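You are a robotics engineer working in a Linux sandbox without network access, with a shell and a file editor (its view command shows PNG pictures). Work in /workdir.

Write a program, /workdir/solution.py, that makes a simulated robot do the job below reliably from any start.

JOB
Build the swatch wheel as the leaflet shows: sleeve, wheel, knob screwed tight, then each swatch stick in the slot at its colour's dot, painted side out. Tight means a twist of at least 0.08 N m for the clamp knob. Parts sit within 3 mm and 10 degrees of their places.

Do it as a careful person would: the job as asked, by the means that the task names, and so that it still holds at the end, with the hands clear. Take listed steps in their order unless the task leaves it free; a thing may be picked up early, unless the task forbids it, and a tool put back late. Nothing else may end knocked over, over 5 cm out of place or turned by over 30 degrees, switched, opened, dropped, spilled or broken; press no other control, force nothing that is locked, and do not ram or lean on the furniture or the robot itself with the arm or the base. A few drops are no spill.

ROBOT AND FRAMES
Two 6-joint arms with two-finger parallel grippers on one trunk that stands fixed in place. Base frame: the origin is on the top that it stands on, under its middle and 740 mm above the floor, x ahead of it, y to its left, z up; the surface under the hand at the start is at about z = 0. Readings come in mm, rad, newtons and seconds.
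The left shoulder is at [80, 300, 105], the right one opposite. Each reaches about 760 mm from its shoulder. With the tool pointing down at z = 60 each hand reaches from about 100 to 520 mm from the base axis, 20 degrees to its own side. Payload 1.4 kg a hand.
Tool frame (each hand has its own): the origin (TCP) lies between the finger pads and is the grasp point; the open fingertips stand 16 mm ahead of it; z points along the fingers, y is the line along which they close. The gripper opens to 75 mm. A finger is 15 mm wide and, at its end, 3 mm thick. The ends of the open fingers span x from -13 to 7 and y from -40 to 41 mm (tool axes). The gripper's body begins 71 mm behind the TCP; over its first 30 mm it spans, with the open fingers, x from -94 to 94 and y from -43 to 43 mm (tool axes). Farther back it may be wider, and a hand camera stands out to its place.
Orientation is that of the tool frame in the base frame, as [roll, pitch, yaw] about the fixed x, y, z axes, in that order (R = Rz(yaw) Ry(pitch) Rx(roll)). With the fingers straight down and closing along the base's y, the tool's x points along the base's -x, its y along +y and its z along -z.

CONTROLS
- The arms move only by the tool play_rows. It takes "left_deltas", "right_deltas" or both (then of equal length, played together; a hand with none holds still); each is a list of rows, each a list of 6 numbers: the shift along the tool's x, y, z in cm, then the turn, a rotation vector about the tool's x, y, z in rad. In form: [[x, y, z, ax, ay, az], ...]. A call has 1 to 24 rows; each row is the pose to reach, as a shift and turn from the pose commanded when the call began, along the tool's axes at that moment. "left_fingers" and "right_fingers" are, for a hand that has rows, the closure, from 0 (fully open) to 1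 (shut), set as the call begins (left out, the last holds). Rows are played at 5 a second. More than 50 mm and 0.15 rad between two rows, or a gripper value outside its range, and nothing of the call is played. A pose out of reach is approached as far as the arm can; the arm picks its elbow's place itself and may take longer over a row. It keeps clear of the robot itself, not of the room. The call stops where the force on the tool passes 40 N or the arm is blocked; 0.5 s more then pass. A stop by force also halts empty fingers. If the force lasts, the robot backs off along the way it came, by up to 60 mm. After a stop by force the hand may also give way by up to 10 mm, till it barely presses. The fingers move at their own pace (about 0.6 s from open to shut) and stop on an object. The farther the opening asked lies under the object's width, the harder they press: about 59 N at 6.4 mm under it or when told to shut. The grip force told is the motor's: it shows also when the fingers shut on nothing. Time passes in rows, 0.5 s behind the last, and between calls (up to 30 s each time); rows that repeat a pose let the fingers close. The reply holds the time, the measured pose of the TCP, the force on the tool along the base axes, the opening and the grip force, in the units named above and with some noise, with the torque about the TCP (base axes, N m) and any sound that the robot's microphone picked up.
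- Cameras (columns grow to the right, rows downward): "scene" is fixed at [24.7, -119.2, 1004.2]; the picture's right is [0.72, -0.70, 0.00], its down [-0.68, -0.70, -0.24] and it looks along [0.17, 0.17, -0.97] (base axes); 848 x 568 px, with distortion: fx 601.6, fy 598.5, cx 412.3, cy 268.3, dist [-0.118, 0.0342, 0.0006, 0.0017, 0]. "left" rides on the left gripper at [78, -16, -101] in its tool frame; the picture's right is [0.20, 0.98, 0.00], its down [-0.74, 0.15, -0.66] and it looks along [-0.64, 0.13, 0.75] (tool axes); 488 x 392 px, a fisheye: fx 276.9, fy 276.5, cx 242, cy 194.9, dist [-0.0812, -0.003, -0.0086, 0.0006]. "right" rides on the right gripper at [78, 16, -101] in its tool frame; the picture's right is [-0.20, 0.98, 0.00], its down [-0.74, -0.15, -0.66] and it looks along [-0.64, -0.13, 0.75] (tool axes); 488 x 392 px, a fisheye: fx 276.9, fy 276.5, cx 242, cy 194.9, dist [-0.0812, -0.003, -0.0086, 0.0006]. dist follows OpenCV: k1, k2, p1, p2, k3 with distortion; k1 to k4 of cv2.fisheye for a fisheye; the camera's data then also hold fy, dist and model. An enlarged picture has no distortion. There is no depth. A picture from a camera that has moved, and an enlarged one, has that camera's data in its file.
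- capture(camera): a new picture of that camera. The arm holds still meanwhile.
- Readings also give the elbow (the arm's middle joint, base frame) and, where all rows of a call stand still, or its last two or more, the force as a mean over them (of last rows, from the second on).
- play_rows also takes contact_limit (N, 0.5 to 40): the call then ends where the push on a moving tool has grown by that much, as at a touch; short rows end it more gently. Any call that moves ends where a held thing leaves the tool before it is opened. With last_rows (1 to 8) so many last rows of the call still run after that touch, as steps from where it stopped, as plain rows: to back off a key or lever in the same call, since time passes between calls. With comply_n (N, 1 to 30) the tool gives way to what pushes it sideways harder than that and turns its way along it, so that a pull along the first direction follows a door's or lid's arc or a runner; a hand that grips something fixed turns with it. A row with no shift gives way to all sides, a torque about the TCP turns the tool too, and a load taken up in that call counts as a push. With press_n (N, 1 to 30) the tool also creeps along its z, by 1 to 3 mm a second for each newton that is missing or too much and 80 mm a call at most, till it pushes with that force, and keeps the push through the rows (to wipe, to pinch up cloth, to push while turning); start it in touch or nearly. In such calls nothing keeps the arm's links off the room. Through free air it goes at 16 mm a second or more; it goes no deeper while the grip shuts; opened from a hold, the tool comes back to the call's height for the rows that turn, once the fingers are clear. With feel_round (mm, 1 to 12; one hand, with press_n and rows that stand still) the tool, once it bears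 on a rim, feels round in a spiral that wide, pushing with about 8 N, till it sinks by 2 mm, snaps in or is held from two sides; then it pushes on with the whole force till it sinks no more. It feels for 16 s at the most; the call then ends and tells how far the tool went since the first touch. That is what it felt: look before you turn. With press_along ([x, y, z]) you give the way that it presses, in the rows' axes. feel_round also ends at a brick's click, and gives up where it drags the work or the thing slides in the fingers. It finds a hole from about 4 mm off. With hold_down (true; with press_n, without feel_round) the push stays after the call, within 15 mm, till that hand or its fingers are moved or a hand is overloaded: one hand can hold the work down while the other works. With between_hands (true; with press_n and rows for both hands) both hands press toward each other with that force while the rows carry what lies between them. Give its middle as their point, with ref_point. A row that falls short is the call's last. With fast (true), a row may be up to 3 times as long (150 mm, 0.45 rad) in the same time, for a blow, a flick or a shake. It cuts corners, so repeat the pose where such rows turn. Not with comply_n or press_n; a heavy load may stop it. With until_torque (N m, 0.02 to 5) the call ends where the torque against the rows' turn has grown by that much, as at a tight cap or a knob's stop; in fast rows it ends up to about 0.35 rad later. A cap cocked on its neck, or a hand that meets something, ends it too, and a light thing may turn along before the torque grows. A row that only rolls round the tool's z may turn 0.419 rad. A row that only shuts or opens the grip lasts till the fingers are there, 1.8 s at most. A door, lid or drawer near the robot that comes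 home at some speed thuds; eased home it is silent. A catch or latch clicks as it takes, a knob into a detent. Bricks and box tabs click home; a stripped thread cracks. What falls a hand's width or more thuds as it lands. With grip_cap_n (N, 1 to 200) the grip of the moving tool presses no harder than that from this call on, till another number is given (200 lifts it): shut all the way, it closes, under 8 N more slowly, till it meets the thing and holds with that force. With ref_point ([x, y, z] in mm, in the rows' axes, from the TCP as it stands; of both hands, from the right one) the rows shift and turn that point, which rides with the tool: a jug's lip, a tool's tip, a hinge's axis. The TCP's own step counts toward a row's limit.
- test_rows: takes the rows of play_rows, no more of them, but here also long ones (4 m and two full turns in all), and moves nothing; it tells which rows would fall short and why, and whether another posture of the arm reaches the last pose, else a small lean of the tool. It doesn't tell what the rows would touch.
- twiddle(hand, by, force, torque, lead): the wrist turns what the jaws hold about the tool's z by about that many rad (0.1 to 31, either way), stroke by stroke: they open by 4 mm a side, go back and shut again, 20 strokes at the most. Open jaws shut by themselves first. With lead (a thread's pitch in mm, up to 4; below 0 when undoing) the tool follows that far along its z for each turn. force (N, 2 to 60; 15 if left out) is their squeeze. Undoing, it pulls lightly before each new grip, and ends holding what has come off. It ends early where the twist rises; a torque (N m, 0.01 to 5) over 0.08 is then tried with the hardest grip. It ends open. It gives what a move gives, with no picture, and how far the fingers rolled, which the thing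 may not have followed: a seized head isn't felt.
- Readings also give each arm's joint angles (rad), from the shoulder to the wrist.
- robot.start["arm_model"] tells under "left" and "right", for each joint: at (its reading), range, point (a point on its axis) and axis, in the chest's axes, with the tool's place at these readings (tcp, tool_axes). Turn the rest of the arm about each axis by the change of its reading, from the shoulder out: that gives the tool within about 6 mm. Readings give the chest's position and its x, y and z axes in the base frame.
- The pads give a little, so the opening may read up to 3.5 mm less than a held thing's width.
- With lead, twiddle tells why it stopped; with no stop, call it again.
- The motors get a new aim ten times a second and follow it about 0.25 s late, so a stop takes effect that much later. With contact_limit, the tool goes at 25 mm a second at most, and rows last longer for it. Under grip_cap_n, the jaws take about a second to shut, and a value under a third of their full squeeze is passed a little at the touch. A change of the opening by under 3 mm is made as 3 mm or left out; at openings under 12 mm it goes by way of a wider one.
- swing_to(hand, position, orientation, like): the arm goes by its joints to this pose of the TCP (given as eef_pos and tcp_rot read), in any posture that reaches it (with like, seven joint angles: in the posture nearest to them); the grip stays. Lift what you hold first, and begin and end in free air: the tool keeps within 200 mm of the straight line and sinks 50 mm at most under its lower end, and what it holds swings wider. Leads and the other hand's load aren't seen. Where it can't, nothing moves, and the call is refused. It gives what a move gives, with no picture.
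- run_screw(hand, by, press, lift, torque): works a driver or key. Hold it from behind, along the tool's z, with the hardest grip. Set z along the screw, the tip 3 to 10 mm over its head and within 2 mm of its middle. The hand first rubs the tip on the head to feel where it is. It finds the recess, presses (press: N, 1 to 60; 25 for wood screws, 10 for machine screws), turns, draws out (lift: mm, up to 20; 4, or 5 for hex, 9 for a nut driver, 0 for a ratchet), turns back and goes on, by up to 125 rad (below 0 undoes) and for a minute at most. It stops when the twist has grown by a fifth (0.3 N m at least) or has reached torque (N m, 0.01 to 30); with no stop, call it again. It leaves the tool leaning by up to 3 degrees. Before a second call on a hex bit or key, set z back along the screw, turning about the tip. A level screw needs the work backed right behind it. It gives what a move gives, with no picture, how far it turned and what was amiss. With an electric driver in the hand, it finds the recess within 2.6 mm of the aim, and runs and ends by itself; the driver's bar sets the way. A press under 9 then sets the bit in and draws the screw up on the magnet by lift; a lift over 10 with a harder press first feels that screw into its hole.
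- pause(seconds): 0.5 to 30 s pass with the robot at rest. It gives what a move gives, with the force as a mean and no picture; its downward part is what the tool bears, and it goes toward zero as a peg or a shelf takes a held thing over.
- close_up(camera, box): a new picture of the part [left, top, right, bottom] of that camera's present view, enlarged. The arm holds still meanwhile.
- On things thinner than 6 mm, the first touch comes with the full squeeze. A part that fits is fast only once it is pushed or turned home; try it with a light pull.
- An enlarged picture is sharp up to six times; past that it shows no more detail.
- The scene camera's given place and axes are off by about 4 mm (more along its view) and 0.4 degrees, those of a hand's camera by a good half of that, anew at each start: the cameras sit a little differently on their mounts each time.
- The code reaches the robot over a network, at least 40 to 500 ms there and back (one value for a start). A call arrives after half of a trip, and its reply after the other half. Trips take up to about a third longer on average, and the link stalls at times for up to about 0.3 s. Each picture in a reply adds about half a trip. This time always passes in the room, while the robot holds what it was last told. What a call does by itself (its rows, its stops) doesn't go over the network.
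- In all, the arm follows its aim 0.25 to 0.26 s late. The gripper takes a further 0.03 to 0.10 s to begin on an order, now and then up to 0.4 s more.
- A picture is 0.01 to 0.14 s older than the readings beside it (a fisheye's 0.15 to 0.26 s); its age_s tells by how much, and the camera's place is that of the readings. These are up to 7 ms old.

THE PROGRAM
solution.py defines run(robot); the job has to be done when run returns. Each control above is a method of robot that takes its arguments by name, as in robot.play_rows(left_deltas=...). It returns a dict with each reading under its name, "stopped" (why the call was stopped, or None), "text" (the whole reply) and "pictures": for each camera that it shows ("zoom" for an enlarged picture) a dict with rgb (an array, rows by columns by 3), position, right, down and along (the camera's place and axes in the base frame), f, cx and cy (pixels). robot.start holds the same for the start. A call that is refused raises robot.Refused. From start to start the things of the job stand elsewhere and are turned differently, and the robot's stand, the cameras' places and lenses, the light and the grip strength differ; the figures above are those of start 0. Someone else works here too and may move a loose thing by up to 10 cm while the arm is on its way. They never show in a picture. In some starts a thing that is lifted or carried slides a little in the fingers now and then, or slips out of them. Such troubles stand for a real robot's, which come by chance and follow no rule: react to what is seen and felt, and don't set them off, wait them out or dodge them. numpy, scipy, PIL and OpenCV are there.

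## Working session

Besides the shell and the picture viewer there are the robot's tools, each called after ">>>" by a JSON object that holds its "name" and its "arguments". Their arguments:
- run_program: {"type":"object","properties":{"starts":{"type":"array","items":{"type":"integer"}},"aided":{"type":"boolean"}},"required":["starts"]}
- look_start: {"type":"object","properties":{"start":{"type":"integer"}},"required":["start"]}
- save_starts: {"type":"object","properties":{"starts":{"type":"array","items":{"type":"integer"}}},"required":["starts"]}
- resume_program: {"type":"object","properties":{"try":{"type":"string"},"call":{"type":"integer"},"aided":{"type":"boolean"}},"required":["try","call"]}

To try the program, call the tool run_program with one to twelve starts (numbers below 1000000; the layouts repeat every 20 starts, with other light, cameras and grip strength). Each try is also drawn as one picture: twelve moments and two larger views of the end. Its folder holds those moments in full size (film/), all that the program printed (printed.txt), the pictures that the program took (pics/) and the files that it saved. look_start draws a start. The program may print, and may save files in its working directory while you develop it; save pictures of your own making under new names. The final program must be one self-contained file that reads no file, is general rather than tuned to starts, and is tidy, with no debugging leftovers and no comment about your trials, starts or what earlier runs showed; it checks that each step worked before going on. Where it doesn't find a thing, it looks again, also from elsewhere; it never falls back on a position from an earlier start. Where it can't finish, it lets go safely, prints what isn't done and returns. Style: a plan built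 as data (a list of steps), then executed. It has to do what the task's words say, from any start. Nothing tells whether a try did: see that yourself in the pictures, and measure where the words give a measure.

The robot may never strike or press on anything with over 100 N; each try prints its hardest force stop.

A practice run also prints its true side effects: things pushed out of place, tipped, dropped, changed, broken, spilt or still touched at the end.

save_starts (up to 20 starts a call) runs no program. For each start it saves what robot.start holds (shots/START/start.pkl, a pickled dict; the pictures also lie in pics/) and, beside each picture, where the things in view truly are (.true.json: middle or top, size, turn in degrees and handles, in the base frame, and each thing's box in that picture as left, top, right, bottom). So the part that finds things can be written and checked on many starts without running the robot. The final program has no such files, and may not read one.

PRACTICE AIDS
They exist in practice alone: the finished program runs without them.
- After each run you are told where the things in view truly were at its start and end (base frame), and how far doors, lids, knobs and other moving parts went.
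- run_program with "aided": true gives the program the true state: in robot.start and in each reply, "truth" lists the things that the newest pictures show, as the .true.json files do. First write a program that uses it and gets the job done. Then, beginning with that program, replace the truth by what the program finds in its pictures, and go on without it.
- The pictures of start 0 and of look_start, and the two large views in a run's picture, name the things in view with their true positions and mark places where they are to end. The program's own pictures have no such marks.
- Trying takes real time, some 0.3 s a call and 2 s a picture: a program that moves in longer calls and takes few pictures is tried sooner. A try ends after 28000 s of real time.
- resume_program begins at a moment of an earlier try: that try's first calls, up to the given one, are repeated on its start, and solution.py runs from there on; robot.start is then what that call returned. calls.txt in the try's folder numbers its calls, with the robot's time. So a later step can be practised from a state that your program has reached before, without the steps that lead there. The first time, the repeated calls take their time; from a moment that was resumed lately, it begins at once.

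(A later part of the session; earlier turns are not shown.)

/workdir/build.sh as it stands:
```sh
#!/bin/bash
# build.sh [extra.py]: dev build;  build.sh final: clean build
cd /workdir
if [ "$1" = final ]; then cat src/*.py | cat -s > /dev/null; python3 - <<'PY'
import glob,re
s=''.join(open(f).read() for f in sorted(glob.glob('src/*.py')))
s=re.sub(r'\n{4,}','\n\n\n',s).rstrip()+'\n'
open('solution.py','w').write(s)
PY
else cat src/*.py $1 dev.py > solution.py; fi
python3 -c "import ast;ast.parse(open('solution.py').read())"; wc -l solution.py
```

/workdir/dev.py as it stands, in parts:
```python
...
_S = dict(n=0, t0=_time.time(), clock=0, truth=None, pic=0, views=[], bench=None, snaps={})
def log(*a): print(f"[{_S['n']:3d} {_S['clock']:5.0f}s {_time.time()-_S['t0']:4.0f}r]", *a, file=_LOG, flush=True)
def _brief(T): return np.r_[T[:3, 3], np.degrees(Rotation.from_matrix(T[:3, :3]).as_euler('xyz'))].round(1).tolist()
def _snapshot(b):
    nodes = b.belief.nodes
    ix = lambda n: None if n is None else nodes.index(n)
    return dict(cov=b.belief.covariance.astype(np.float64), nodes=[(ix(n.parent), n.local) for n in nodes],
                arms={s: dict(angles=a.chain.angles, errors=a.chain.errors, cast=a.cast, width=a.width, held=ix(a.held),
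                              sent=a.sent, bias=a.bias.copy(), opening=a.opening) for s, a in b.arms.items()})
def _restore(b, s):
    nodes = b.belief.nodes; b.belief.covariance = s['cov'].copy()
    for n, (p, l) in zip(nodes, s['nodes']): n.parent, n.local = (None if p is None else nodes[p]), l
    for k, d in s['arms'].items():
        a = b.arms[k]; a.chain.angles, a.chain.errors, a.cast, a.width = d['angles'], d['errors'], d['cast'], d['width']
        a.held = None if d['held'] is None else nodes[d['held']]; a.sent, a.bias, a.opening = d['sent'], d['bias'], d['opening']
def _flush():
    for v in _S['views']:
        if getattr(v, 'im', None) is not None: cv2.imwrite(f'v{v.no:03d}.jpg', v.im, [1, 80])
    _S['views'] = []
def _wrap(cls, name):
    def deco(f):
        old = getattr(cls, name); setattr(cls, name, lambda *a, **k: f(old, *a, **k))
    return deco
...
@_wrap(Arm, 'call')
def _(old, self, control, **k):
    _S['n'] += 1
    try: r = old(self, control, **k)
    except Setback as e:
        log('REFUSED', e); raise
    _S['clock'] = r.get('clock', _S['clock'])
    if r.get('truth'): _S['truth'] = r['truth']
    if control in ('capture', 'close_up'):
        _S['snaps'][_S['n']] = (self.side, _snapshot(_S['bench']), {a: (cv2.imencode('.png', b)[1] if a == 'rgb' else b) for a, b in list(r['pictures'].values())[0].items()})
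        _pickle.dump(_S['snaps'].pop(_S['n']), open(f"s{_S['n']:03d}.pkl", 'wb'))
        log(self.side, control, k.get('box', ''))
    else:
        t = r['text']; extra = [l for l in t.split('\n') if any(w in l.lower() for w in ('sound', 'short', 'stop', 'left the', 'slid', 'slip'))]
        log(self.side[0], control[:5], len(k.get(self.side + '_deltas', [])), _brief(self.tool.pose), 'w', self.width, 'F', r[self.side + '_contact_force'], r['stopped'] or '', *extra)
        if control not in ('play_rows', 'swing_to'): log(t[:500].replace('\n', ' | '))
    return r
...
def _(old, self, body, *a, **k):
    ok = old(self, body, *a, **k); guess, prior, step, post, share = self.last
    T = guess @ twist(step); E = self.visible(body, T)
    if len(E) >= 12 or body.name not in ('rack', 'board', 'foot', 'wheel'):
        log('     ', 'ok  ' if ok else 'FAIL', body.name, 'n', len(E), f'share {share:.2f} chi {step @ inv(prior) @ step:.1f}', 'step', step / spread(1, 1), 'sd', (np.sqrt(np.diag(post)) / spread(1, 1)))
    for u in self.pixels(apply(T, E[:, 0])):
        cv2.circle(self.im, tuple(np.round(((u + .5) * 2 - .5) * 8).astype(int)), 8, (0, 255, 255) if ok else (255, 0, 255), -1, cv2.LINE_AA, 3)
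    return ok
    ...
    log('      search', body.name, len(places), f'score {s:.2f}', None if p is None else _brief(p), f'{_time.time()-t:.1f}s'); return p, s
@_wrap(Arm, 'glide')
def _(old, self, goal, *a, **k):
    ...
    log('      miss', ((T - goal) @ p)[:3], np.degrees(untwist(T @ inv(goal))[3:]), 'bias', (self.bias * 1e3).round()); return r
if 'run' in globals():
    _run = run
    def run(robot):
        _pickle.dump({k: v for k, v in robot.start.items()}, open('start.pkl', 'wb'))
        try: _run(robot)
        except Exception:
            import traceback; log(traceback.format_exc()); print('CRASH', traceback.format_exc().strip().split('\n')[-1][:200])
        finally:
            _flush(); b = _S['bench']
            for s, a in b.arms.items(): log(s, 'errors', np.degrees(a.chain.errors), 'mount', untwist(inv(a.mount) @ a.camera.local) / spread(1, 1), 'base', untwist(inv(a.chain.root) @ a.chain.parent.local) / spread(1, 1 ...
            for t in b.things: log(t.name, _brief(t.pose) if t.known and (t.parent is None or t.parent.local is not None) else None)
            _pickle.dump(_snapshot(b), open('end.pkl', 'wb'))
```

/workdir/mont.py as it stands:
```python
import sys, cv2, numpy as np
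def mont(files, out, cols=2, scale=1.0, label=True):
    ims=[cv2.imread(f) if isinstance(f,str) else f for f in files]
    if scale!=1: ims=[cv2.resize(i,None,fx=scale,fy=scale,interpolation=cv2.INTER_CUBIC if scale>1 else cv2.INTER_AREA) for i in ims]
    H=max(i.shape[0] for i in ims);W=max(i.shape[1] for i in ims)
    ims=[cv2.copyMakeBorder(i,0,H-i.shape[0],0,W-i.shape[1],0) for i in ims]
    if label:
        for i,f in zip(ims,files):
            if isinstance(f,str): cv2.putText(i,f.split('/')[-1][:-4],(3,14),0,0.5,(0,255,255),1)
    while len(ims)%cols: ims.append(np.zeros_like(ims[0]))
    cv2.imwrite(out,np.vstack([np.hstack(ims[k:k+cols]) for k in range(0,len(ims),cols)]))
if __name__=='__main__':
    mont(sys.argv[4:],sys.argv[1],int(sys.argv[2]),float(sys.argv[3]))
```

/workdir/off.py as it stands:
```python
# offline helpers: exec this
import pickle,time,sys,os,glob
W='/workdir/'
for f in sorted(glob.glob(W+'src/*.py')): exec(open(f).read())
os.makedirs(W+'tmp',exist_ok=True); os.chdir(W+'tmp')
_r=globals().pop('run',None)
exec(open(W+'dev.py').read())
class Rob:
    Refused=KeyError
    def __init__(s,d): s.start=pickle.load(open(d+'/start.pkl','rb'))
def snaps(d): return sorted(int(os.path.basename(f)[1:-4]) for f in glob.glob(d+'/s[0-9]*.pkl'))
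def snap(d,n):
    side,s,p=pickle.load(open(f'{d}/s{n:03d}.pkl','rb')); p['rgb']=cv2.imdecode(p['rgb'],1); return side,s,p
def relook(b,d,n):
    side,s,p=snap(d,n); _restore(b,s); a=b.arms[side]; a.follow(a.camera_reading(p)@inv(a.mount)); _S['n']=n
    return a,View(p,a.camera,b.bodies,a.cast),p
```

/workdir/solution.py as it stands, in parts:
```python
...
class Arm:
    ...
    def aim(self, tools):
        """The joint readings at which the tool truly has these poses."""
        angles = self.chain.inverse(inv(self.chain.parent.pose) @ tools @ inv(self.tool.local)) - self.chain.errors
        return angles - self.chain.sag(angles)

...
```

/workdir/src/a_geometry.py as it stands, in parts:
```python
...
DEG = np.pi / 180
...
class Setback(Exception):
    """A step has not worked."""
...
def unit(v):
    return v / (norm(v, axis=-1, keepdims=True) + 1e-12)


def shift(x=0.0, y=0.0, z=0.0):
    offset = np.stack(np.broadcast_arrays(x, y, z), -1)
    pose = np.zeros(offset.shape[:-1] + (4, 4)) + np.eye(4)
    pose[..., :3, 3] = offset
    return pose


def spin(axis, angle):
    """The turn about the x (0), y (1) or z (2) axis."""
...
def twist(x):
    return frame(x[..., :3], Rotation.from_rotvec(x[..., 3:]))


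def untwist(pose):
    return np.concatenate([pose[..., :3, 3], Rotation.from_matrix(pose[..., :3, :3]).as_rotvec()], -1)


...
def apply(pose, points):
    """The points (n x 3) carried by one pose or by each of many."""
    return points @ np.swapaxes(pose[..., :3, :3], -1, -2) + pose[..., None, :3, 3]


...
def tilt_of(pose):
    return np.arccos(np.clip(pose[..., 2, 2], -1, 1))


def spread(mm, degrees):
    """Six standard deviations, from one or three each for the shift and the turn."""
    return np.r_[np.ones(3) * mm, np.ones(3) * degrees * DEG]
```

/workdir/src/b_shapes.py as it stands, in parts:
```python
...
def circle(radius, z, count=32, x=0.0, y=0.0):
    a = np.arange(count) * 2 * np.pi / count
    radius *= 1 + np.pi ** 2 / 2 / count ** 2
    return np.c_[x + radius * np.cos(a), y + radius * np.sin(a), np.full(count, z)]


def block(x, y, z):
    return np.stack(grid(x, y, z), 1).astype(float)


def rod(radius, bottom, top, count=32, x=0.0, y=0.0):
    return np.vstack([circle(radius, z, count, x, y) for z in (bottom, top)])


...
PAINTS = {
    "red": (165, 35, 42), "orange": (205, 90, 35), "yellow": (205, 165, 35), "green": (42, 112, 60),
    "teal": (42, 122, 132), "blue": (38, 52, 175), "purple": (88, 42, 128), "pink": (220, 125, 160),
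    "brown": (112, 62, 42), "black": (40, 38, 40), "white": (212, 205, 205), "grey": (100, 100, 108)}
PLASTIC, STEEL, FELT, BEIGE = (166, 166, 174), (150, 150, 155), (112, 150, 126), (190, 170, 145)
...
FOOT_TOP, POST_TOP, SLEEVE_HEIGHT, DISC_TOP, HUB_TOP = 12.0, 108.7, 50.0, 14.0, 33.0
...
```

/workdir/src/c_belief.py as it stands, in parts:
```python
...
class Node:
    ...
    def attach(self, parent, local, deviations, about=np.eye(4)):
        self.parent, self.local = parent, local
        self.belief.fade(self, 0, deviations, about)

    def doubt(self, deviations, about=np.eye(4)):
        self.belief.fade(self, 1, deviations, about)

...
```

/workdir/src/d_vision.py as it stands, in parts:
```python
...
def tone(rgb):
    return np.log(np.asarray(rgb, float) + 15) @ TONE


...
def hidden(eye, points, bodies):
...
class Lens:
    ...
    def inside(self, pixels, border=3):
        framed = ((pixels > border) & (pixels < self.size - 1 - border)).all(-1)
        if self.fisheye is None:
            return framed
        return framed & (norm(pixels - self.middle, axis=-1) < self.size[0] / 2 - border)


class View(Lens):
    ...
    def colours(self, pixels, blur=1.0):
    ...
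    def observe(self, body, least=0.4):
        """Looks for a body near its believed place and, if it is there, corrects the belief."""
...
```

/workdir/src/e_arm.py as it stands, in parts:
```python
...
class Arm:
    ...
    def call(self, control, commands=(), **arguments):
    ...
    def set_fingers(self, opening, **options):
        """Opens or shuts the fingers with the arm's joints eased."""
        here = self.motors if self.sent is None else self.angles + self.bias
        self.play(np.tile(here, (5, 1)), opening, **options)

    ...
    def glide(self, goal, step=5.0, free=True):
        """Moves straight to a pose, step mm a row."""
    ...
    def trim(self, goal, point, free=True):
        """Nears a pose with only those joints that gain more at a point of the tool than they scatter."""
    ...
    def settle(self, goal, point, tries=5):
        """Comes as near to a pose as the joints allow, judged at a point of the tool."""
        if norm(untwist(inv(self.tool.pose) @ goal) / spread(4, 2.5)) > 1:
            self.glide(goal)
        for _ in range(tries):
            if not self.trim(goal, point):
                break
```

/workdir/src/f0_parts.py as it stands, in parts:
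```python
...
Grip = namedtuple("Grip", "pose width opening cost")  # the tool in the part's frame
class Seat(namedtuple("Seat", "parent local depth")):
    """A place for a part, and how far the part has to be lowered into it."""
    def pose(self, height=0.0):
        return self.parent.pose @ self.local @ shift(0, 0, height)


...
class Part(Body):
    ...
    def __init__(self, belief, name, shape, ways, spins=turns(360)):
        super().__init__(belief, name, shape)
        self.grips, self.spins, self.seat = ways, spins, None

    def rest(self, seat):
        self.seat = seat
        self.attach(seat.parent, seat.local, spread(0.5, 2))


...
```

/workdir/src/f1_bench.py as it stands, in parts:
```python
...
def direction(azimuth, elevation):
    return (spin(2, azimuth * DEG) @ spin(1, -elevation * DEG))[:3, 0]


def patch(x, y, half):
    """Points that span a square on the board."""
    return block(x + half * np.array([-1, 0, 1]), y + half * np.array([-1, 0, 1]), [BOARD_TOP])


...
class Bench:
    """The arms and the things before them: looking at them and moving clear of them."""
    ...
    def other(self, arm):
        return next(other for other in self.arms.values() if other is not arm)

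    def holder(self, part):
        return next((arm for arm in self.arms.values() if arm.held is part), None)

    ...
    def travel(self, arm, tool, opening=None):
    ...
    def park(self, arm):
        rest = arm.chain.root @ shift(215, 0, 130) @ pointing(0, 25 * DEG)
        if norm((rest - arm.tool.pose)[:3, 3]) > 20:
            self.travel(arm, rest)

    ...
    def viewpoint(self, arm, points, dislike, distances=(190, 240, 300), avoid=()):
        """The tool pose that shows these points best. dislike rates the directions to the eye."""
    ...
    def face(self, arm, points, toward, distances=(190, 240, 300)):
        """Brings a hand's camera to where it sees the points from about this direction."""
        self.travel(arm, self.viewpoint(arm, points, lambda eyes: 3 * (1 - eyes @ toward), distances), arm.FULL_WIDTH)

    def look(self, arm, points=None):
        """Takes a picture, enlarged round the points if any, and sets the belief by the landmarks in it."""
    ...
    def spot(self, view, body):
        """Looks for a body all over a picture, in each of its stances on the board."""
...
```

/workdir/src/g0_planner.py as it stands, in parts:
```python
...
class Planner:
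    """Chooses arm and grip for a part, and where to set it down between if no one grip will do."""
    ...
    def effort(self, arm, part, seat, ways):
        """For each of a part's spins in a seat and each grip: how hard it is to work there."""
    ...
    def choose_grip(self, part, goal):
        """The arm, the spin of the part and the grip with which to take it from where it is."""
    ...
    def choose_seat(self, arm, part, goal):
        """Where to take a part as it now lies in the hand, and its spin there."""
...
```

```bash
cd /workdir && python3 - <<'E'
def sub(path, a, b, n=1):
    s=open(path).read(); assert a in s, (path,a); open(path,'w').write(s.replace(a,b,n))
sub('src/f0_parts.py','''        self.grips, self.spins, self.seat = ways, spins, None

    def rest(self, seat):
        self.seat = seat
        self.attach(seat.parent, seat.local, spread(0.5, 2))
''','''        self.grips, self.spins, self.grip, self.seat = ways, spins, None, None

    def rest(self, seat, spun=np.eye(4)):
        self.seat = seat
        self.attach(seat.parent, seat.local @ spun, spread(0.5, 2) if seat.depth else spread((2, 2, 0.2), (0.3, 0.3, 3)))

    def nudge(self, step):
        super().nudge(step * (1, 1, 1, 1, 1, len(self.spins) == 1))
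''')
E
cat > src/h_job.py <<'E'

# --------------------------------------------------------------------------------------------- job

LOOKOUTS = [  # hand, middle of the view, azimuth and elevation of the eye, what is looked for
    ("left", (340, 210), 170, 62, ("wheel", "board")),
    ("left", (290, 110), 110, 62, ("foot",)),
    ("right", (320, 130), 250, 55, ("wheel", "foot")),
    ("right", (350, -170), 180, 62, ("sleeve", "knob")),
]


class Job:
    def __init__(self, robot):
        self.bench = bench = Bench(robot)
        self.planner = Planner(bench)
        heights = {"sleeve": FOOT_TOP, "wheel": FOOT_TOP + SLEEVE_HEIGHT, "knob": POST_TOP - 2}
        self.goals = {name: Seat(bench.foot, shift(0, 0, z), POST_TOP - z) for name, z in heights.items()}
        self.goals.update(zip(PAINTS, bench.wheel_seats))

    # ------------------------------------------------------------------------------------ finding

    def balance(self, arm, view):
        """Learns a camera's colour cast from the bare plastic of the wheel."""
        wheel = self.bench.wheel
        points = apply(wheel.pose, circle(31, DISC_TOP, 48))
        pixels = view.pixels(apply(inv(arm.camera.pose), points))
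        clear = view.inside(pixels) & ~hidden(arm.camera.pose[:3, 3], points, view.bodies)
        if clear.sum() > 15:
            arm.cast = arm.cast * np.median(view.colours(pixels[clear]), axis=0) / PLASTIC

    def sweep(self, side, middle, azimuth, elevation, names):
        bench = self.bench
        arm = bench.arms[side]
        bench.park(bench.other(arm))
        bench.face(arm, patch(*middle, 70), direction(azimuth, elevation), (260, 320, 380))
        view = bench.look(arm)
        for finger in arm.fingers:
            view.observe(finger, 0.7)
        for body in bench.things:
            if body.name in names and not body.known:
                bench.spot(view, body)
        if bench.wheel.known and "wheel" in names:
            self.balance(arm, view)

    def survey(self):
        bench = self.bench
        for stick, seat in zip(bench.sticks, bench.rack_seats):
            stick.rest(seat)
        for lookout in LOOKOUTS:
            self.sweep(*lookout)
        tones = []
        for rack, arm in zip(bench.racks, bench.arms.values()):
            seats = [seat for seat in bench.rack_seats if seat.parent is rack]
            heads = [apply(seat.pose(), block([1.4], (-3, 0, 3), (50, 54, 58, 62, 66))) for seat in seats]
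            bench.park(bench.other(arm))
            bench.face(arm, np.vstack([*heads, rack.points]), unit(rack.pose[:3, 0] + 0.8 * Z))
            view = bench.look(arm)
            tones += [np.median(tone(view.colours(view.pixels(apply(inv(arm.camera.pose), head)))), 0) for head in heads]
        misfits = norm((tone(list(PAINTS.values()))[:, None] - tones) / (0.5, 0.25, 0.25), axis=-1)
        for stick, slot in zip(*linear_sum_assignment(misfits ** 2)):
            bench.sticks[stick].rest(bench.rack_seats[slot])
            log(bench.sticks[stick].name, slot, misfits[stick, slot], np.sort(misfits[stick])[:3])

    # ----------------------------------------------------------------------------------- handling

    def see(self, arm, part, *around):
        """Takes an enlarged picture of a part and the bodies round it. Tells whether the part is there."""
        return self.bench.look(arm, np.vstack([b.points for b in (part, *around)])).observe(part)

    def pick(self, part, goal):
        bench = self.bench
        arm, spun, grip = self.planner.choose_grip(part, goal)
        around = [part.seat.parent] if part.seat and part.seat.depth else []
        depth = part.seat.depth if part.seat else 0.0
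        bench.park(bench.other(arm))
        bench.travel(arm, shift(0, 0, HOVER) @ part.pose @ spun @ grip.pose, grip.opening)
        for height in (HOVER / 2, 0):
            if not around:
                part.doubt(spread((2, 2, 0), (0, 0, 3)))
            if not self.see(arm, part, *around) and not around:
                part.local = None
                raise Setback(f"the {part.name} is not where it was")
            arm.glide(shift(0, 0, height) @ part.pose @ spun @ grip.pose)
        self.see(arm, part, *around)
        arm.settle(part.pose @ spun @ grip.pose, np.zeros(3), 3)
        offset = untwist(inv(arm.tool.pose) @ part.pose @ spun @ grip.pose) * (1, 0, 1, 0, 1, 1)
        arm.set_fingers(0)
        arm.held, part.grip, part.seat = part, grip, None
        part.attach(arm.tool, twist(offset) @ inv(spun @ grip.pose), spread((1, 0.4, 1), (1, 2, 2)), spun @ grip.pose)
        arm.tool.doubt(arm.SLACK)
        arm.glide(shift(0, 0, depth + HOVER) @ arm.tool.pose)
        self.see(arm, part)

    def watch(self, arm, part, seat, tool):
        """Brings the other hand's camera to where it sees the part and its seat from another side."""
        bench = self.bench
        watcher, mouth = bench.other(arm), seat.pose(seat.depth)
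        sight = unit(arm.camera.pose[:3, 3] - mouth[:3, 3])
        hand = np.vstack([apply(inv(arm.tool.pose), body.points) for body in arm.bodies])
        swept = [apply(shift(0, 0, h) @ tool, hand) for h in np.arange(0, seat.depth + 30, 25)]
        try:
            bench.travel(watcher, bench.viewpoint(
                watcher, apply(mouth, rod(7, 2, 14, 4)),
                lambda eyes: 2 * (eyes @ sight) ** 2 + 2 * (eyes[:, 2] - 0.45) ** 2, avoid=swept), watcher.FULL_WIDTH)
        except Setback as e:
            log('no watcher', e)
            return [arm]
        return [arm, watcher]

    def put(self, arm, goal):
        bench, part = self.bench, arm.held
        seat, spun = self.planner.choose_seat(arm, part, goal)

        def tool(height):
            return seat.pose(height) @ spun @ inv(part.local)

        def offset():
            return untwist(inv(seat.pose() @ spun) @ part.pose)

        def measure():
            return [self.see(eye, part, *[seat.parent][:bool(seat.depth)]) for eye in eyes]

        bench.park(bench.other(arm))
        bench.travel(arm, tool(seat.depth + 18))
        part.doubt(spread((1.5, 0.1, 1.5), (0.2, 3, 0.5)), inv(part.local))
        eyes = self.watch(arm, part, seat, tool(0)) if seat.depth else [arm]
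        tip = part.local[:3, 3]
        for attempt in range(4):
            for height in (4, 3):
                measure()
                log('offset', offset() / spread(1, 1))
                arm.settle(tool(seat.depth + height), tip)
            log('offset', offset() / spread(1, 1))
            arm.trim(tool(seat.depth - 3), tip, free=False)
            for height in [h for h in seat.depth - np.array([8, 22, 50]) if h > 3] + [-1.5]:
                arm.glide(tool(height), 3, free=False)
                log('down', height, offset() / spread(1, 1))
                if offset()[2] > height + 4.5:
                    break
            arm.tool.doubt(2 * arm.SLACK)
            part.doubt(spread((0.7, 0.1, 0.7), (0.2, 1.5, 0.5)), inv(part.local))
            measure()
            log('seated', offset() / spread(1, 1))
            if offset()[2] < 2.5:
                break
            arm.glide(tool(seat.depth + 6))
        else:
            raise Setback(f"the {part.name} does not go in")
        if part.name == "knob" and seat is goal:
            for _ in range(5):
                reply = arm.call("twiddle", hand=arm.side, by=31, force=20, torque=0.16, lead=1.0)
                arm.sent = None
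                if reply["stopped"]: break
            seat = seat._replace(local=shift(0, 0, 95))
        arm.set_fingers(part.grip.opening)
        arm.held = None
        part.rest(seat, spun)
        arm.glide(shift(0, 0, HOVER + 5) @ arm.tool.pose)
        part.doubt(spread(1, 1))
        measure()
        log('released', offset() / spread(1, 1))
        return seat.parent is goal.parent and np.allclose(seat.local[:2], goal.local[:2])

    def fit(self, name):
        part, goal = self.bench.parts[name], self.goals[name]
        for _ in range(3):
            self.pick(part, goal)
            if self.put(self.bench.holder(part), goal):
                return
E
cat > ex3.py <<'E'
def run(robot):
    job = Job(robot); job.survey()
    for n in ('sleeve', 'wheel', 'knob', 'pink', 'purple'): log('=====', n); job.fit(n)
E
python3 - <<'E'
s=open('/workdir/dev.py').read()
s=s.replace("def _(old, self, control, **k):\n    _S['n'] += 1\n    try: r = old(self, control, **k)","def _(old, self, control, *aa, **k):\n    _S['n'] += 1\n    try: r = old(self, control, *aa, **k)")
a=s.index("@_wrap(Arm, 'glide')"); b=s.index("if 'run' in globals()")
s=s[:a]+'''@_wrap(Planner, 'choose_grip')
def _(old, self, part, goal):
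    t = _time.time(); r = old(self, part, goal); T = part.pose @ r[1] @ r[2].pose
    log('PLAN grip', part.name, r[0].side, 'open', r[2].opening, 'q', np.degrees(r[0].aim(T)).round(), 'tilt', round(180 - np.degrees(tilt_of(T))), f'{_time.time()-t:.1f}s'); return r
@_wrap(Planner, 'choose_seat')
def _(old, self, arm, part, goal):
    t = _time.time(); r = old(self, arm, part, goal); T = r[0].pose() @ r[1] @ inv(part.local)
    log('PLAN seat', r[0].parent.name, _brief(r[0].pose()), 'q', np.degrees(arm.aim(T)).round(), f'{_time.time()-t:.1f}s'); return r
'''+s[b:]
s=s.replace("log('     ', 'ok  ' if ok else 'FAIL', body.name, 'n', len(E), f'share {share:.2f} chi {step @ inv(prior) @ step:.1f}', 'step', step / spread(1, 1), 'sd', (np.sqrt(np.diag(post)) / spread(1, 1)))","log('  ', 'ok' if ok else 'FAIL', body.name, f'n{len(E)} s{share:.2f} x{step @ inv(prior) @ step:.0f}', _v(step / spread(1, 1)))")
s=s.replace("def _brief(T): return np.r_[T[:3, 3], np.degrees(Rotation.from_matrix(T[:3, :3]).as_euler('xyz'))].round(1).tolist()","def _v(x): return '[' + ' '.join(f'{a:.1f}' for a in x) + ']'\ndef _brief(T): return _v(np.r_[T[:3, 3], np.degrees(Rotation.from_matrix(T[:3, :3]).as_euler('xyz'))])")
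s=s.replace('''def log(*a): print(f"[{_S['n']:3d} {_S['clock']:5.0f}s {_time.time()-_S['t0']:4.0f}r]", *a, file=_LOG, flush=True)''','''def log(*a): print(f"{_S['n']:3d}", *[_v(x) if isinstance(x, np.ndarray) and x.ndim == 1 else x for x in a], file=_LOG, flush=True)''')
s=s.replace("log(self.side, control, k.get('box', ''))","log(self.side[0], 'PIC', k.get('box', ''))")
s=s.replace("'w', self.width, 'F', r[self.side + '_contact_force']","'w', self.width, 'F', _v(r[self.side + '_contact_force'])")
s=s.replace("            _flush(); b = _S['bench']","            _flush(); b = _S['bench']; log('clock', _S['clock'], 'real', round(_time.time() - _S['t0']), 'cpu', round(_time.process_time()))")
s=s.replace("nodes=[(ix(n.parent), n.local) for n in nodes],","nodes=[(ix(n.parent), n.local) for n in nodes],\n                parts={k: (p.grip and tuple(p.grip), p.seat and (ix(p.seat.parent), *p.seat[1:])) for k, p in b.parts.items()},")
s=s.replace("    for k, d in s['arms'].items():","    for k, (g, t) in s.get('parts', {}).items(): b.parts[k].grip, b.parts[k].seat = g and Grip(*g), t and Seat(nodes[t[0]], *t[1:])\n    for k, d in s['arms'].items():")
open('/workdir/dev.py','w').write(s)
E
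cat > pl1.py <<'E'
exec(open('/workdir/off.py').read())
import sys
d=W+'runs/009_start5'
job=Job(Rob(d)); b=job.bench; P=job.planner
b.board.attach(None,shift(330,30,8),spread(1,1)); b.foot.attach(None,shift(295,30,8),spread(1,1))
b.wheel.attach(None,shift(357,208,8)@spin(2,70*DEG),spread(1,1)); b.parts['sleeve'].attach(None,shift(387,-165,8),spread(1,1)); b.parts['knob'].attach(None,shift(322,-215,8),spread(1,1))
YS=dict(purple=-262,green=-228,brown=-194,orange=-160,white=-126,blue=-92,red=152,grey=186,teal=220,black=254,yellow=288,pink=322)
for k,y in YS.items(): b.parts[k].rest(min(b.rack_seats,key=lambda s:abs(s.pose()[1,3]-y)))
for name in 'sleeve wheel knob pink purple blue teal grey white black brown green yellow orange red'.split():
    part,goal=b.parts[name],job.goals[name]
    for leg in range(4):
        arm,spun,grip=P.choose_grip(part,goal)
        e0=P.effort(arm,part,Seat(part,np.eye(4),part.seat.depth if part.seat else 0),[grip]).min()
        arm.held,part.grip,part.seat=part,grip,None; part.attach(arm.tool,inv(spun@grip.pose),spread(1,1))
        seat,sp=P.choose_seat(arm,part,goal); e1=P.effort(arm,part,seat,[grip._replace(pose=inv(part.local))]).min(); log(f'   effort {e0:.2f} {e1:.2f}'); arm.held=None; part.rest(seat,sp)
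        if seat is goal: break
    if name=='knob': part.local=shift(0,0,95)
E
time python3 pl1.py; cat tmp/log.txt
```

```text
  0 PLAN grip sleeve right open 50 q [15.0 4.0 107.0 42.0 -24.0 -39.0] tilt 35 0.1s
  0 PLAN seat foot [295.0 30.0 20.0 0.0 0.0 0.0] q [56.0 9.0 99.0 37.0 6.0 9.0] 0.0s
  0    effort 0.15 0.25
  0 PLAN grip wheel left open 60 q [-18.0 6.0 102.0 57.0 -7.0 -27.0] tilt 16 0.0s
  0 PLAN seat foot [295.0 30.0 70.0 0.0 0.0 0.0] q [-49.0 13.0 80.0 71.0 3.0 11.0] 0.0s
  0    effort 0.20 0.31
  0 PLAN grip knob right open 56 q [9.0 5.0 107.0 67.0 -0.0 84.0] tilt 0 0.2s
  0 PLAN seat board [350.0 -90.0 8.0 0.0 0.0 0.0] q [29.0 21.0 87.0 71.0 -0.0 89.0] 0.3s
  0    effort 0.43 0.44
  0 PLAN grip knob left open 56 q [-58.0 49.0 43.0 88.0 -0.0 107.0] tilt 0 0.0s
  0 PLAN seat foot [295.0 30.0 114.7 0.0 0.0 0.0] q [-56.0 15.0 71.0 93.0 -0.0 109.0] 0.0s
  0    effort 0.72 0.68
  0 PLAN grip pink left open 22 q [6.0 -23.0 119.0 82.0 -16.0 -84.0] tilt 16 0.0s
  0 PLAN seat wheel [348.7 61.0 72.0 0.0 0.0 30.0] q [-39.0 18.0 66.0 80.0 6.0 20.0] 0.0s
  0    effort 0.34 0.26
  0 PLAN grip purple right open 22 q [22.0 -17.0 116.0 90.0 22.0 113.0] tilt 24 0.0s
  0 PLAN seat wheel [357.0 30.0 72.0 0.0 0.0 -0.0] q [45.0 30.0 49.0 82.0 -17.0 -42.0] 0.0s
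  0    effort 0.74 0.57
  0 PLAN grip blue left open 22 q [-64.0 17.0 86.0 48.0 13.0 23.0] tilt 32 0.4s
  0 PLAN seat wheel [295.0 -32.0 72.0 0.0 0.0 -90.0] q [-61.0 19.0 67.0 77.0 -28.0 -57.0] 0.4s
  0    effort 0.30 0.24
  0 PLAN grip blue right open 22 q [56.0 6.0 83.0 71.0 26.0 51.0] tilt 32 0.0s
  0 PLAN seat wheel [348.7 -1.0 72.0 0.0 0.0 -30.0] q [44.0 12.0 77.0 59.0 -8.0 -14.0] 0.0s
  0    effort 0.21 0.38
  0 PLAN grip teal left open 22 q [-10.0 -24.0 122.0 76.0 31.0 79.0] tilt 32 0.3s
  0 PLAN seat wheel [295.0 -32.0 72.0 0.0 0.0 -90.0] q [-61.0 19.0 67.0 77.0 -28.0 -57.0] 0.6s
  0    effort 0.37 0.24
  0 PLAN grip teal right open 22 q [56.0 6.0 83.0 71.0 26.0 51.0] tilt 32 0.0s
  0 PLAN seat wheel [326.0 -23.7 72.0 0.0 0.0 -60.0] q [49.0 5.0 85.0 58.0 10.0 16.0] 0.0s
  0    effort 0.21 0.38
  0 PLAN grip grey right open 22 q [70.0 45.0 40.0 72.0 -8.0 -18.0] tilt 24 0.0s
  0 PLAN seat wheel [241.3 61.0 72.0 0.0 0.0 150.0] q [64.0 16.0 70.0 69.0 1.0 3.0] 0.0s
  0    effort 0.30 0.20
  0 PLAN grip white right open 22 q [41.0 -15.0 115.0 63.0 -18.0 -46.0] tilt 24 0.0s
  0 PLAN seat wheel [264.0 83.7 72.0 0.0 0.0 120.0] q [64.0 26.0 56.0 77.0 13.0 32.0] 0.0s
  0    effort 0.27 0.37
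  0 PLAN grip black left open 22 q [-17.0 -20.0 117.0 87.0 -15.0 -107.0] tilt 16 0.0s
  0 PLAN seat wheel [295.0 92.0 72.0 0.0 0.0 90.0] q [-42.0 5.0 82.0 81.0 -11.0 -41.0] 0.0s
  0    effort 0.56 0.36
  0 PLAN grip brown right open 22 q [46.0 -4.0 108.0 81.0 6.0 -44.0] tilt 8 0.4s
  0 PLAN seat wheel [241.3 -1.0 72.0 0.0 0.0 30.0] q [48.0 10.0 78.0 88.0 -8.0 108.0] 0.4s
  0    effort 0.47 0.40
  0 PLAN grip brown left open 22 q [-59.0 -3.0 93.0 57.0 1.0 1.0] tilt 32 0.0s
  0 PLAN seat wheel [326.0 83.7 72.0 0.0 0.0 60.0] q [-41.0 -4.0 95.0 57.0 -6.0 -9.0] 0.0s
  0    effort 0.18 0.38
  0 PLAN grip green left open 22 q [-71.0 47.0 38.0 63.0 10.0 17.0] tilt 32 0.0s
  0 PLAN seat wheel [295.0 -32.0 72.0 0.0 0.0 -90.0] q [-61.0 19.0 67.0 77.0 -28.0 -57.0] 0.0s
  0    effort 0.19 0.44
  0 PLAN grip yellow left open 22 q [6.0 -22.0 119.0 85.0 24.0 96.0] tilt 24 0.0s
  0 PLAN seat wheel [264.0 -23.7 72.0 0.0 0.0 -120.0] q [-60.0 13.0 74.0 72.0 -12.0 -28.0] 0.0s
  0    effort 0.32 0.48
  0 PLAN grip orange right open 22 q [34.0 -19.0 118.0 67.0 -20.0 -54.0] tilt 24 0.0s
  0 PLAN seat wheel [241.3 -1.0 72.0 0.0 0.0 -150.0] q [55.0 11.0 75.0 83.0 -22.0 -63.0] 0.0s
  0    effort 0.19 0.42
  0 PLAN grip red left open 22 q [-30.0 -22.0 121.0 63.0 27.0 56.0] tilt 32 0.0s
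  0 PLAN seat wheel [233.0 30.0 72.0 0.0 0.0 180.0] q [-52.0 -6.0 95.0 64.0 19.0 34.0] 0.0s
  0    effort 0.19 0.39
real	0m5.555s
user	0m4.666s
sys	0m0.137s
```

```bash
cd /workdir && ./build.sh ex3.py
```

```text
1380 solution.py
```

>>> {"name": "run_program", "arguments": {"starts": [5]}}

```text
start 5: the program ran to its end; ended at 45 s after 23 calls; force stops 0; side effects: none; picture: runs/011_start5/film.png
truly, at the start (base frame, mm): spacer sleeve middle [387.0, -165.0, 33.0], turned -94.0 degrees; slotted wheel middle [357.0, 208.0, 25.0], turned -20.0 degrees; red swatch stick middle [227.0, 152.0, 45.0], turned -90.0 degrees; orange swatch stick middle [227.0, -160.0, 45.0], turned -90.0 degrees; yellow swatch stick middle [227.0, 288.0, 45.0], turned -90.0 degrees; green swatch stick middle [227.0, -228.0, 45.0], turned -90.0 degrees; teal swatch stick middle [227.0, 220.0, 45.0], turned -90.0 degrees; blue swatch stick middle [227.0, -92.0, 45.0], turned -90.0 degrees; purple swatch stick middle [227.0, -262.0, 45.0], turned -90.0 degrees; pink swatch stick middle [227.0, 322.0, 45.0], turned -90.0 degrees; brown swatch stick middle [227.0, -194.0, 45.0], turned -90.0 degrees; black swatch stick middle [227.0, 254.0, 45.0], turned -90.0 degrees; white swatch stick middle [227.0, -126.0, 45.0], turned -90.0 degrees; grey swatch stick middle [227.0, 186.0, 45.0], turned -90.0 degrees; clamp knob middle [322.0, -215.0, 17.0], turned -174.0 degrees; swatch wheel leaflet middle [600.0, 96.0, 133.0], turned -92.0 degrees
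truly, at the end (base frame, mm): spacer sleeve middle [387.0, -165.0, 33.0], turned -94.0 degrees; slotted wheel middle [357.0, 208.0, 25.0], turned -20.0 degrees; red swatch stick middle [227.0, 152.0, 45.0], turned -90.0 degrees; orange swatch stick middle [227.0, -160.0, 45.0], turned -90.0 degrees; yellow swatch stick middle [227.0, 288.0, 45.0], turned -90.0 degrees; green swatch stick middle [227.0, -228.0, 45.0], turned -90.0 degrees; teal swatch stick middle [227.0, 220.0, 45.0], turned -90.0 degrees; blue swatch stick middle [227.0, -92.0, 45.0], turned -90.0 degrees; purple swatch stick middle [227.0, -262.0, 45.0], turned -90.0 degrees; pink swatch stick middle [227.0, 322.0, 45.0], turned -90.0 degrees; brown swatch stick middle [227.0, -194.0, 45.0], turned -90.0 degrees; black swatch stick middle [227.0, 254.0, 45.0], turned -90.0 degrees; white swatch stick middle [227.0, -126.0, 45.0], turned -90.0 degrees; grey swatch stick middle [227.0, 186.0, 45.0], turned -90.0 degrees; clamp knob middle [322.0, -215.0, 17.0], turned -174.0 degrees; green parts board middle [330.0, 30.0, 10.0], turned -90.0 degrees
CRASH <run_path>.Setback: the sleeve is not where it was
```

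```bash
cd /workdir; d=$(ls -d runs/* | tail -1); wc -l $d/log.txt; cut -c1-170 $d/log.txt | head -150
```

```text
113 runs/011_start5/log.txt
  1 r swing 0 [394.7 -295.3 121.5 179.6 -1.8 -180.0] w 75.0 F [0.3 0.0 -0.8] 
  2 r play_ 10 [274.1 -300.8 232.9 179.8 24.4 -180.0] w 75.0 F [1.2 0.6 1.7] 
  3 l swing 0 [395.5 295.7 113.7 -179.6 -1.0 -179.8] w 75.0 F [-0.5 -0.6 0.6] 
  4 l play_ 11 [251.0 227.9 188.2 -179.9 17.6 164.9] w 75.0 F [2.4 0.6 1.4] 
  5 l PIC 
  5    ok finger n53 s1.00 x2 [-1.8 -1.5 -1.5 0.1 -0.1 0.0]
  5    ok finger n53 s1.00 x0 [-0.0 0.0 -0.1 0.1 -0.1 0.0]
  5       search board 124620 score 0.36 [342.0 16.0 8.0 0.0 0.0 3.0] 1.8s
  5    ok board n108 s0.99 x3 [-3.7 3.3 10.4 -2.1 -0.2 -1.0]
  5       search wheel 109260 score 0.44 [360.0 208.0 8.0 0.0 0.0 70.0] 2.0s
  5    ok wheel n326 s0.95 x2 [-2.7 1.5 -0.9 -0.7 -0.1 1.8]
  6 l play_ 10 [260.2 198.9 187.7 179.5 17.5 105.9] w 75.0 F [-1.1 1.0 -1.9] 
  7 l PIC 
  7    ok wheel n302 s0.97 x3 [-1.7 3.0 -1.2 0.4 0.1 -0.2]
  7    ok rack n65 s0.99 x2 [0.9 -0.7 -0.1 -0.0 0.0 -0.4]
  7    ok board n111 s0.98 x1 [-0.8 -0.3 -0.0 -0.1 0.0 -0.2]
  7    ok finger n53 s1.00 x0 [0.1 -0.1 -0.1 0.0 0.0 0.0]
  7    ok finger n53 s0.98 x0 [0.0 0.1 -0.1 0.0 -0.1 0.0]
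  7       search foot 84840 score 0.47 [294.0 28.0 8.0 0.0 0.0 -75.0] 0.7s
  7    ok foot n148 s0.76 x1 [-0.3 1.9 0.6 0.2 -0.1 -0.2]
  8 l play_ 12 [271.8 296.6 229.9 -179.8 23.4 179.0] w 75.0 F [-0.4 0.8 -0.5] 
  9 r play_ 12 [274.2 50.9 189.0 179.8 18.0 -120.8] w 75.0 F [-1.9 -4.9 -3.8] 
 10 r PIC 
 10    FAIL wheel n347 s0.00 x0 [0.0 0.0 0.0 0.0 0.0 0.0]
 10    FAIL wheel n347 s0.00 x0 [0.0 0.0 0.0 0.0 0.0 0.0]
 10    ok foot n127 s0.78 x3 [6.2 2.8 -6.3 -1.5 -1.4 -4.8]
 10    ok rack n155 s0.96 x22 [6.0 -2.3 3.9 0.7 -0.0 1.2]
 10    ok board n94 s1.00 x3 [-1.0 -1.2 -0.3 0.0 0.0 -0.3]
 10    ok finger n53 s0.98 x1 [1.1 -1.7 0.2 0.0 0.0 0.1]
 10    ok finger n53 s1.00 x0 [0.2 0.1 -0.1 -0.0 0.0 -0.1]
 11 r play_ 8 [320.3 -172.1 147.2 179.6 9.4 -163.8] w 75.0 F [2.6 1.2 1.7] 
 12 r PIC 
 12    ok foot n124 s0.79 x7 [3.8 -8.9 -0.4 -0.6 0.1 3.4]
 12    ok wheel n160 s0.97 x3 [0.2 -2.3 -1.1 0.1 0.1 -0.6]
 12    ok board n83 s1.00 x1 [-0.4 -0.7 0.0 0.0 0.1 -0.1]
 12    ok finger n53 s1.00 x0 [0.0 -0.0 -0.0 0.0 -0.0 0.0]
 12    ok finger n53 s1.00 x0 [0.1 0.1 -0.0 0.0 -0.0 -0.0]
 12       search sleeve 12901 score 0.52 [384.0 -167.0 8.0 0.0 0.0 0.0] 0.2s
 12    ok sleeve n56 s1.00 x0 [0.2 0.4 -0.1 -0.0 -0.0 -0.0]
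 12       search knob 12847 score 0.57 [321.0 -215.0 8.0 0.0 0.0 0.0] 0.2s
 12    ok knob n27 s1.00 x0 [-0.5 -1.0 -0.3 0.2 -0.1 2.9]
 13 r play_ 6 [280.1 -296.5 237.2 -179.8 25.4 179.8] w 75.0 F [0.9 0.7 2.6] 
 14 l play_ 5 [184.1 248.0 165.3 -179.6 17.7 165.1] w 75.0 F [0.9 1.2 0.5] 
 15 l PIC 
 15    ok wheel n330 s0.88 x1 [-0.7 0.4 0.7 -0.0 0.1 0.1]
 15    ok rack n133 s0.75 x10 [2.8 0.7 1.3 0.0 -0.1 0.1]
 15    ok foot n160 s0.75 x4 [-0.6 0.9 -0.2 0.0 -0.2 0.0]
 15    ok rack n39 s0.59 x1 [-0.9 0.4 0.8 -0.0 -0.0 0.0]
 15    ok board n123 s0.89 x0 [0.5 -0.4 -0.2 -0.0 -0.0 0.0]
 16 l play_ 5 [271.7 300.2 233.3 180.0 24.8 -179.7] w 75.0 F [-0.8 -0.6 -0.8] 
 17 r play_ 6 [194.4 -182.7 117.8 -179.7 33.6 -179.7] w 75.0 F [0.9 1.5 2.2] 
 18 r PIC 
 18    ok rack n128 s0.90 x5 [-4.1 1.3 -4.2 0.0 0.3 0.3]
 18    ok foot n137 s0.82 x1 [-0.7 1.3 -0.5 -0.1 0.0 -0.1]
 18    ok wheel n113 s0.92 x3 [0.4 1.1 0.5 -0.1 -0.1 0.2]
 18    ok board n88 s0.98 x1 [-0.3 -0.6 0.4 -0.0 0.1 0.1]
 18 red 5 1.7696261060393048 [1.8 4.6 4.7]
 18 orange 8 0.6531442264470588 [0.7 3.2 3.3]
 18 yellow 1 0.4834037025045309 [0.5 3.5 4.7]
 18 green 10 1.9811285137681094 [2.0 2.4 4.8]
 18 teal 3 2.6318830606885033 [2.6 4.8 5.2]
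 18 blue 6 1.351495720588854 [1.4 5.6 5.8]
 18 purple 11 1.8671681526394646 [1.9 4.3 4.4]
 18 pink 0 0.7406873552957965 [0.7 2.6 3.1]
 18 brown 9 0.6991011406377197 [0.7 2.6 3.0]
 18 black 2 0.9443024640578377 [0.8 0.9 2.4]
 18 white 7 0.5750165825117808 [0.6 2.3 2.7]
 18 grey 4 1.3217917472583451 [1.1 1.3 2.2]
 18 ===== sleeve
 18 PLAN grip sleeve left open 50 q [-55.0 44.0 49.0 49.0 4.0 2.0] tilt 35 0.0s
 19 r play_ 6 [273.6 -300.6 234.6 -179.6 25.2 179.7] w 75.0 F [-1.6 1.2 -2.3] 
 20 l play_ 17 [382.8 -155.7 82.8 180.0 34.5 121.1] w 49.9 F [-3.2 5.5 -1.3] 
 21 l PIC [198, 48, 276, 168]
 21    ok sleeve n41 s0.82 x4 [0.9 1.7 -6.0 -0.2 0.3 -3.9]
 22 l play_ 5 [382.7 -161.0 66.8 -179.9 35.0 120.3] w 49.9 F [-1.9 2.5 0.8] 
 23 l PIC [201, 63, 283, 193]
 23    FAIL sleeve n56 s0.25 x1 [-0.3 -0.3 0.7 -0.2 0.4 0.2]
 23 Traceback (most recent call last):
  File "solution.py", line 1373, in run
    try: _run(robot)
         ~~~~^^^^^^^
  File "solution.py", line 1288, in run
    for n in ('sleeve', 'wheel', 'knob', 'pink', 'purple'): log('=====', n); job.fit(n)
                                                                             ~~~~~~~^^^
  File "solution.py", line 1283, in fit
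    self.pick(part, goal)
    ~~~~~~~~~^^^^^^^^^^^^
  File "solution.py", line 1198, in pick
    raise Setback(f"the {part.name} is not where it was")
<run_path>.Setback: the sleeve is not where it was

 23 clock 45.0 real 73 cpu 12
 23 left errors [-0.1 -0.2 0.4 1.7 -1.3 1.7] mount [1.1 -1.5 0.4 0.3 0.2 0.1] base [6.0 -2.9 2.1 -0.0 -0.3 -0.1]
 23 right errors [0.2 -0.1 -1.1 -0.9 -0.4 0.4] mount [2.0 -0.0 -0.3 -0.1 0.0 -0.0] base [-4.7 -3.0 -2.0 -0.3 -0.4 0.2]
 23 board [327.6 29.6 8.0 -0.0 0.0 0.4]
 23 foot [293.2 28.9 7.9 0.0 -0.0 -77.3]
 23 rack [222.2 237.4 9.9 0.6 -0.1 -179.6]
 23 rack [226.8 -178.3 8.2 -0.0 -0.0 -179.5]
 23 sleeve None
 23 wheel [353.7 206.9 8.0 0.0 -0.0 70.4]
 23 knob [321.5 -215.5 8.0 0.0 -0.0 -0.0]
 23 red [222.7 152.4 10.8 0.6 -0.1 -179.6]
 23 orange [226.7 -161.3 8.2 -0.0 -0.0 -179.5]
 23 yellow [221.9 288.4 9.3 0.6 -0.1 -179.6]
 23 green [227.3 -229.3 8.2 -0.0 -0.0 -179.5]
 23 teal [222.3 220.4 10.0 0.6 -0.1 -179.6]
 23 blue [226.1 -93.4 8.2 -0.0 -0.0 -179.5]
 23 purple [227.6 -263.3 8.2 -0.0 -0.0 -179.5]
 23 pink [221.7 322.4 8.9 0.6 -0.1 -179.6]
 23 brown [227.0 -195.3 8.2 -0.0 -0.0 -179.5]
 23 black [222.1 254.4 9.7 0.6 -0.1 -179.6]
 23 white [226.4 -127.4 8.2 -0.0 -0.0 -179.5]
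 23 grey [222.5 186.4 10.4 0.6 -0.1 -179.6]
```

```bash
cd /workdir/runs/011_start5 && python3 ../../mont.py ../../tmp/m.png 3 0.6 v007.jpg v010.jpg v015.jpg v018.jpg v021.jpg v023.jpg
```

```text
(no output)
```

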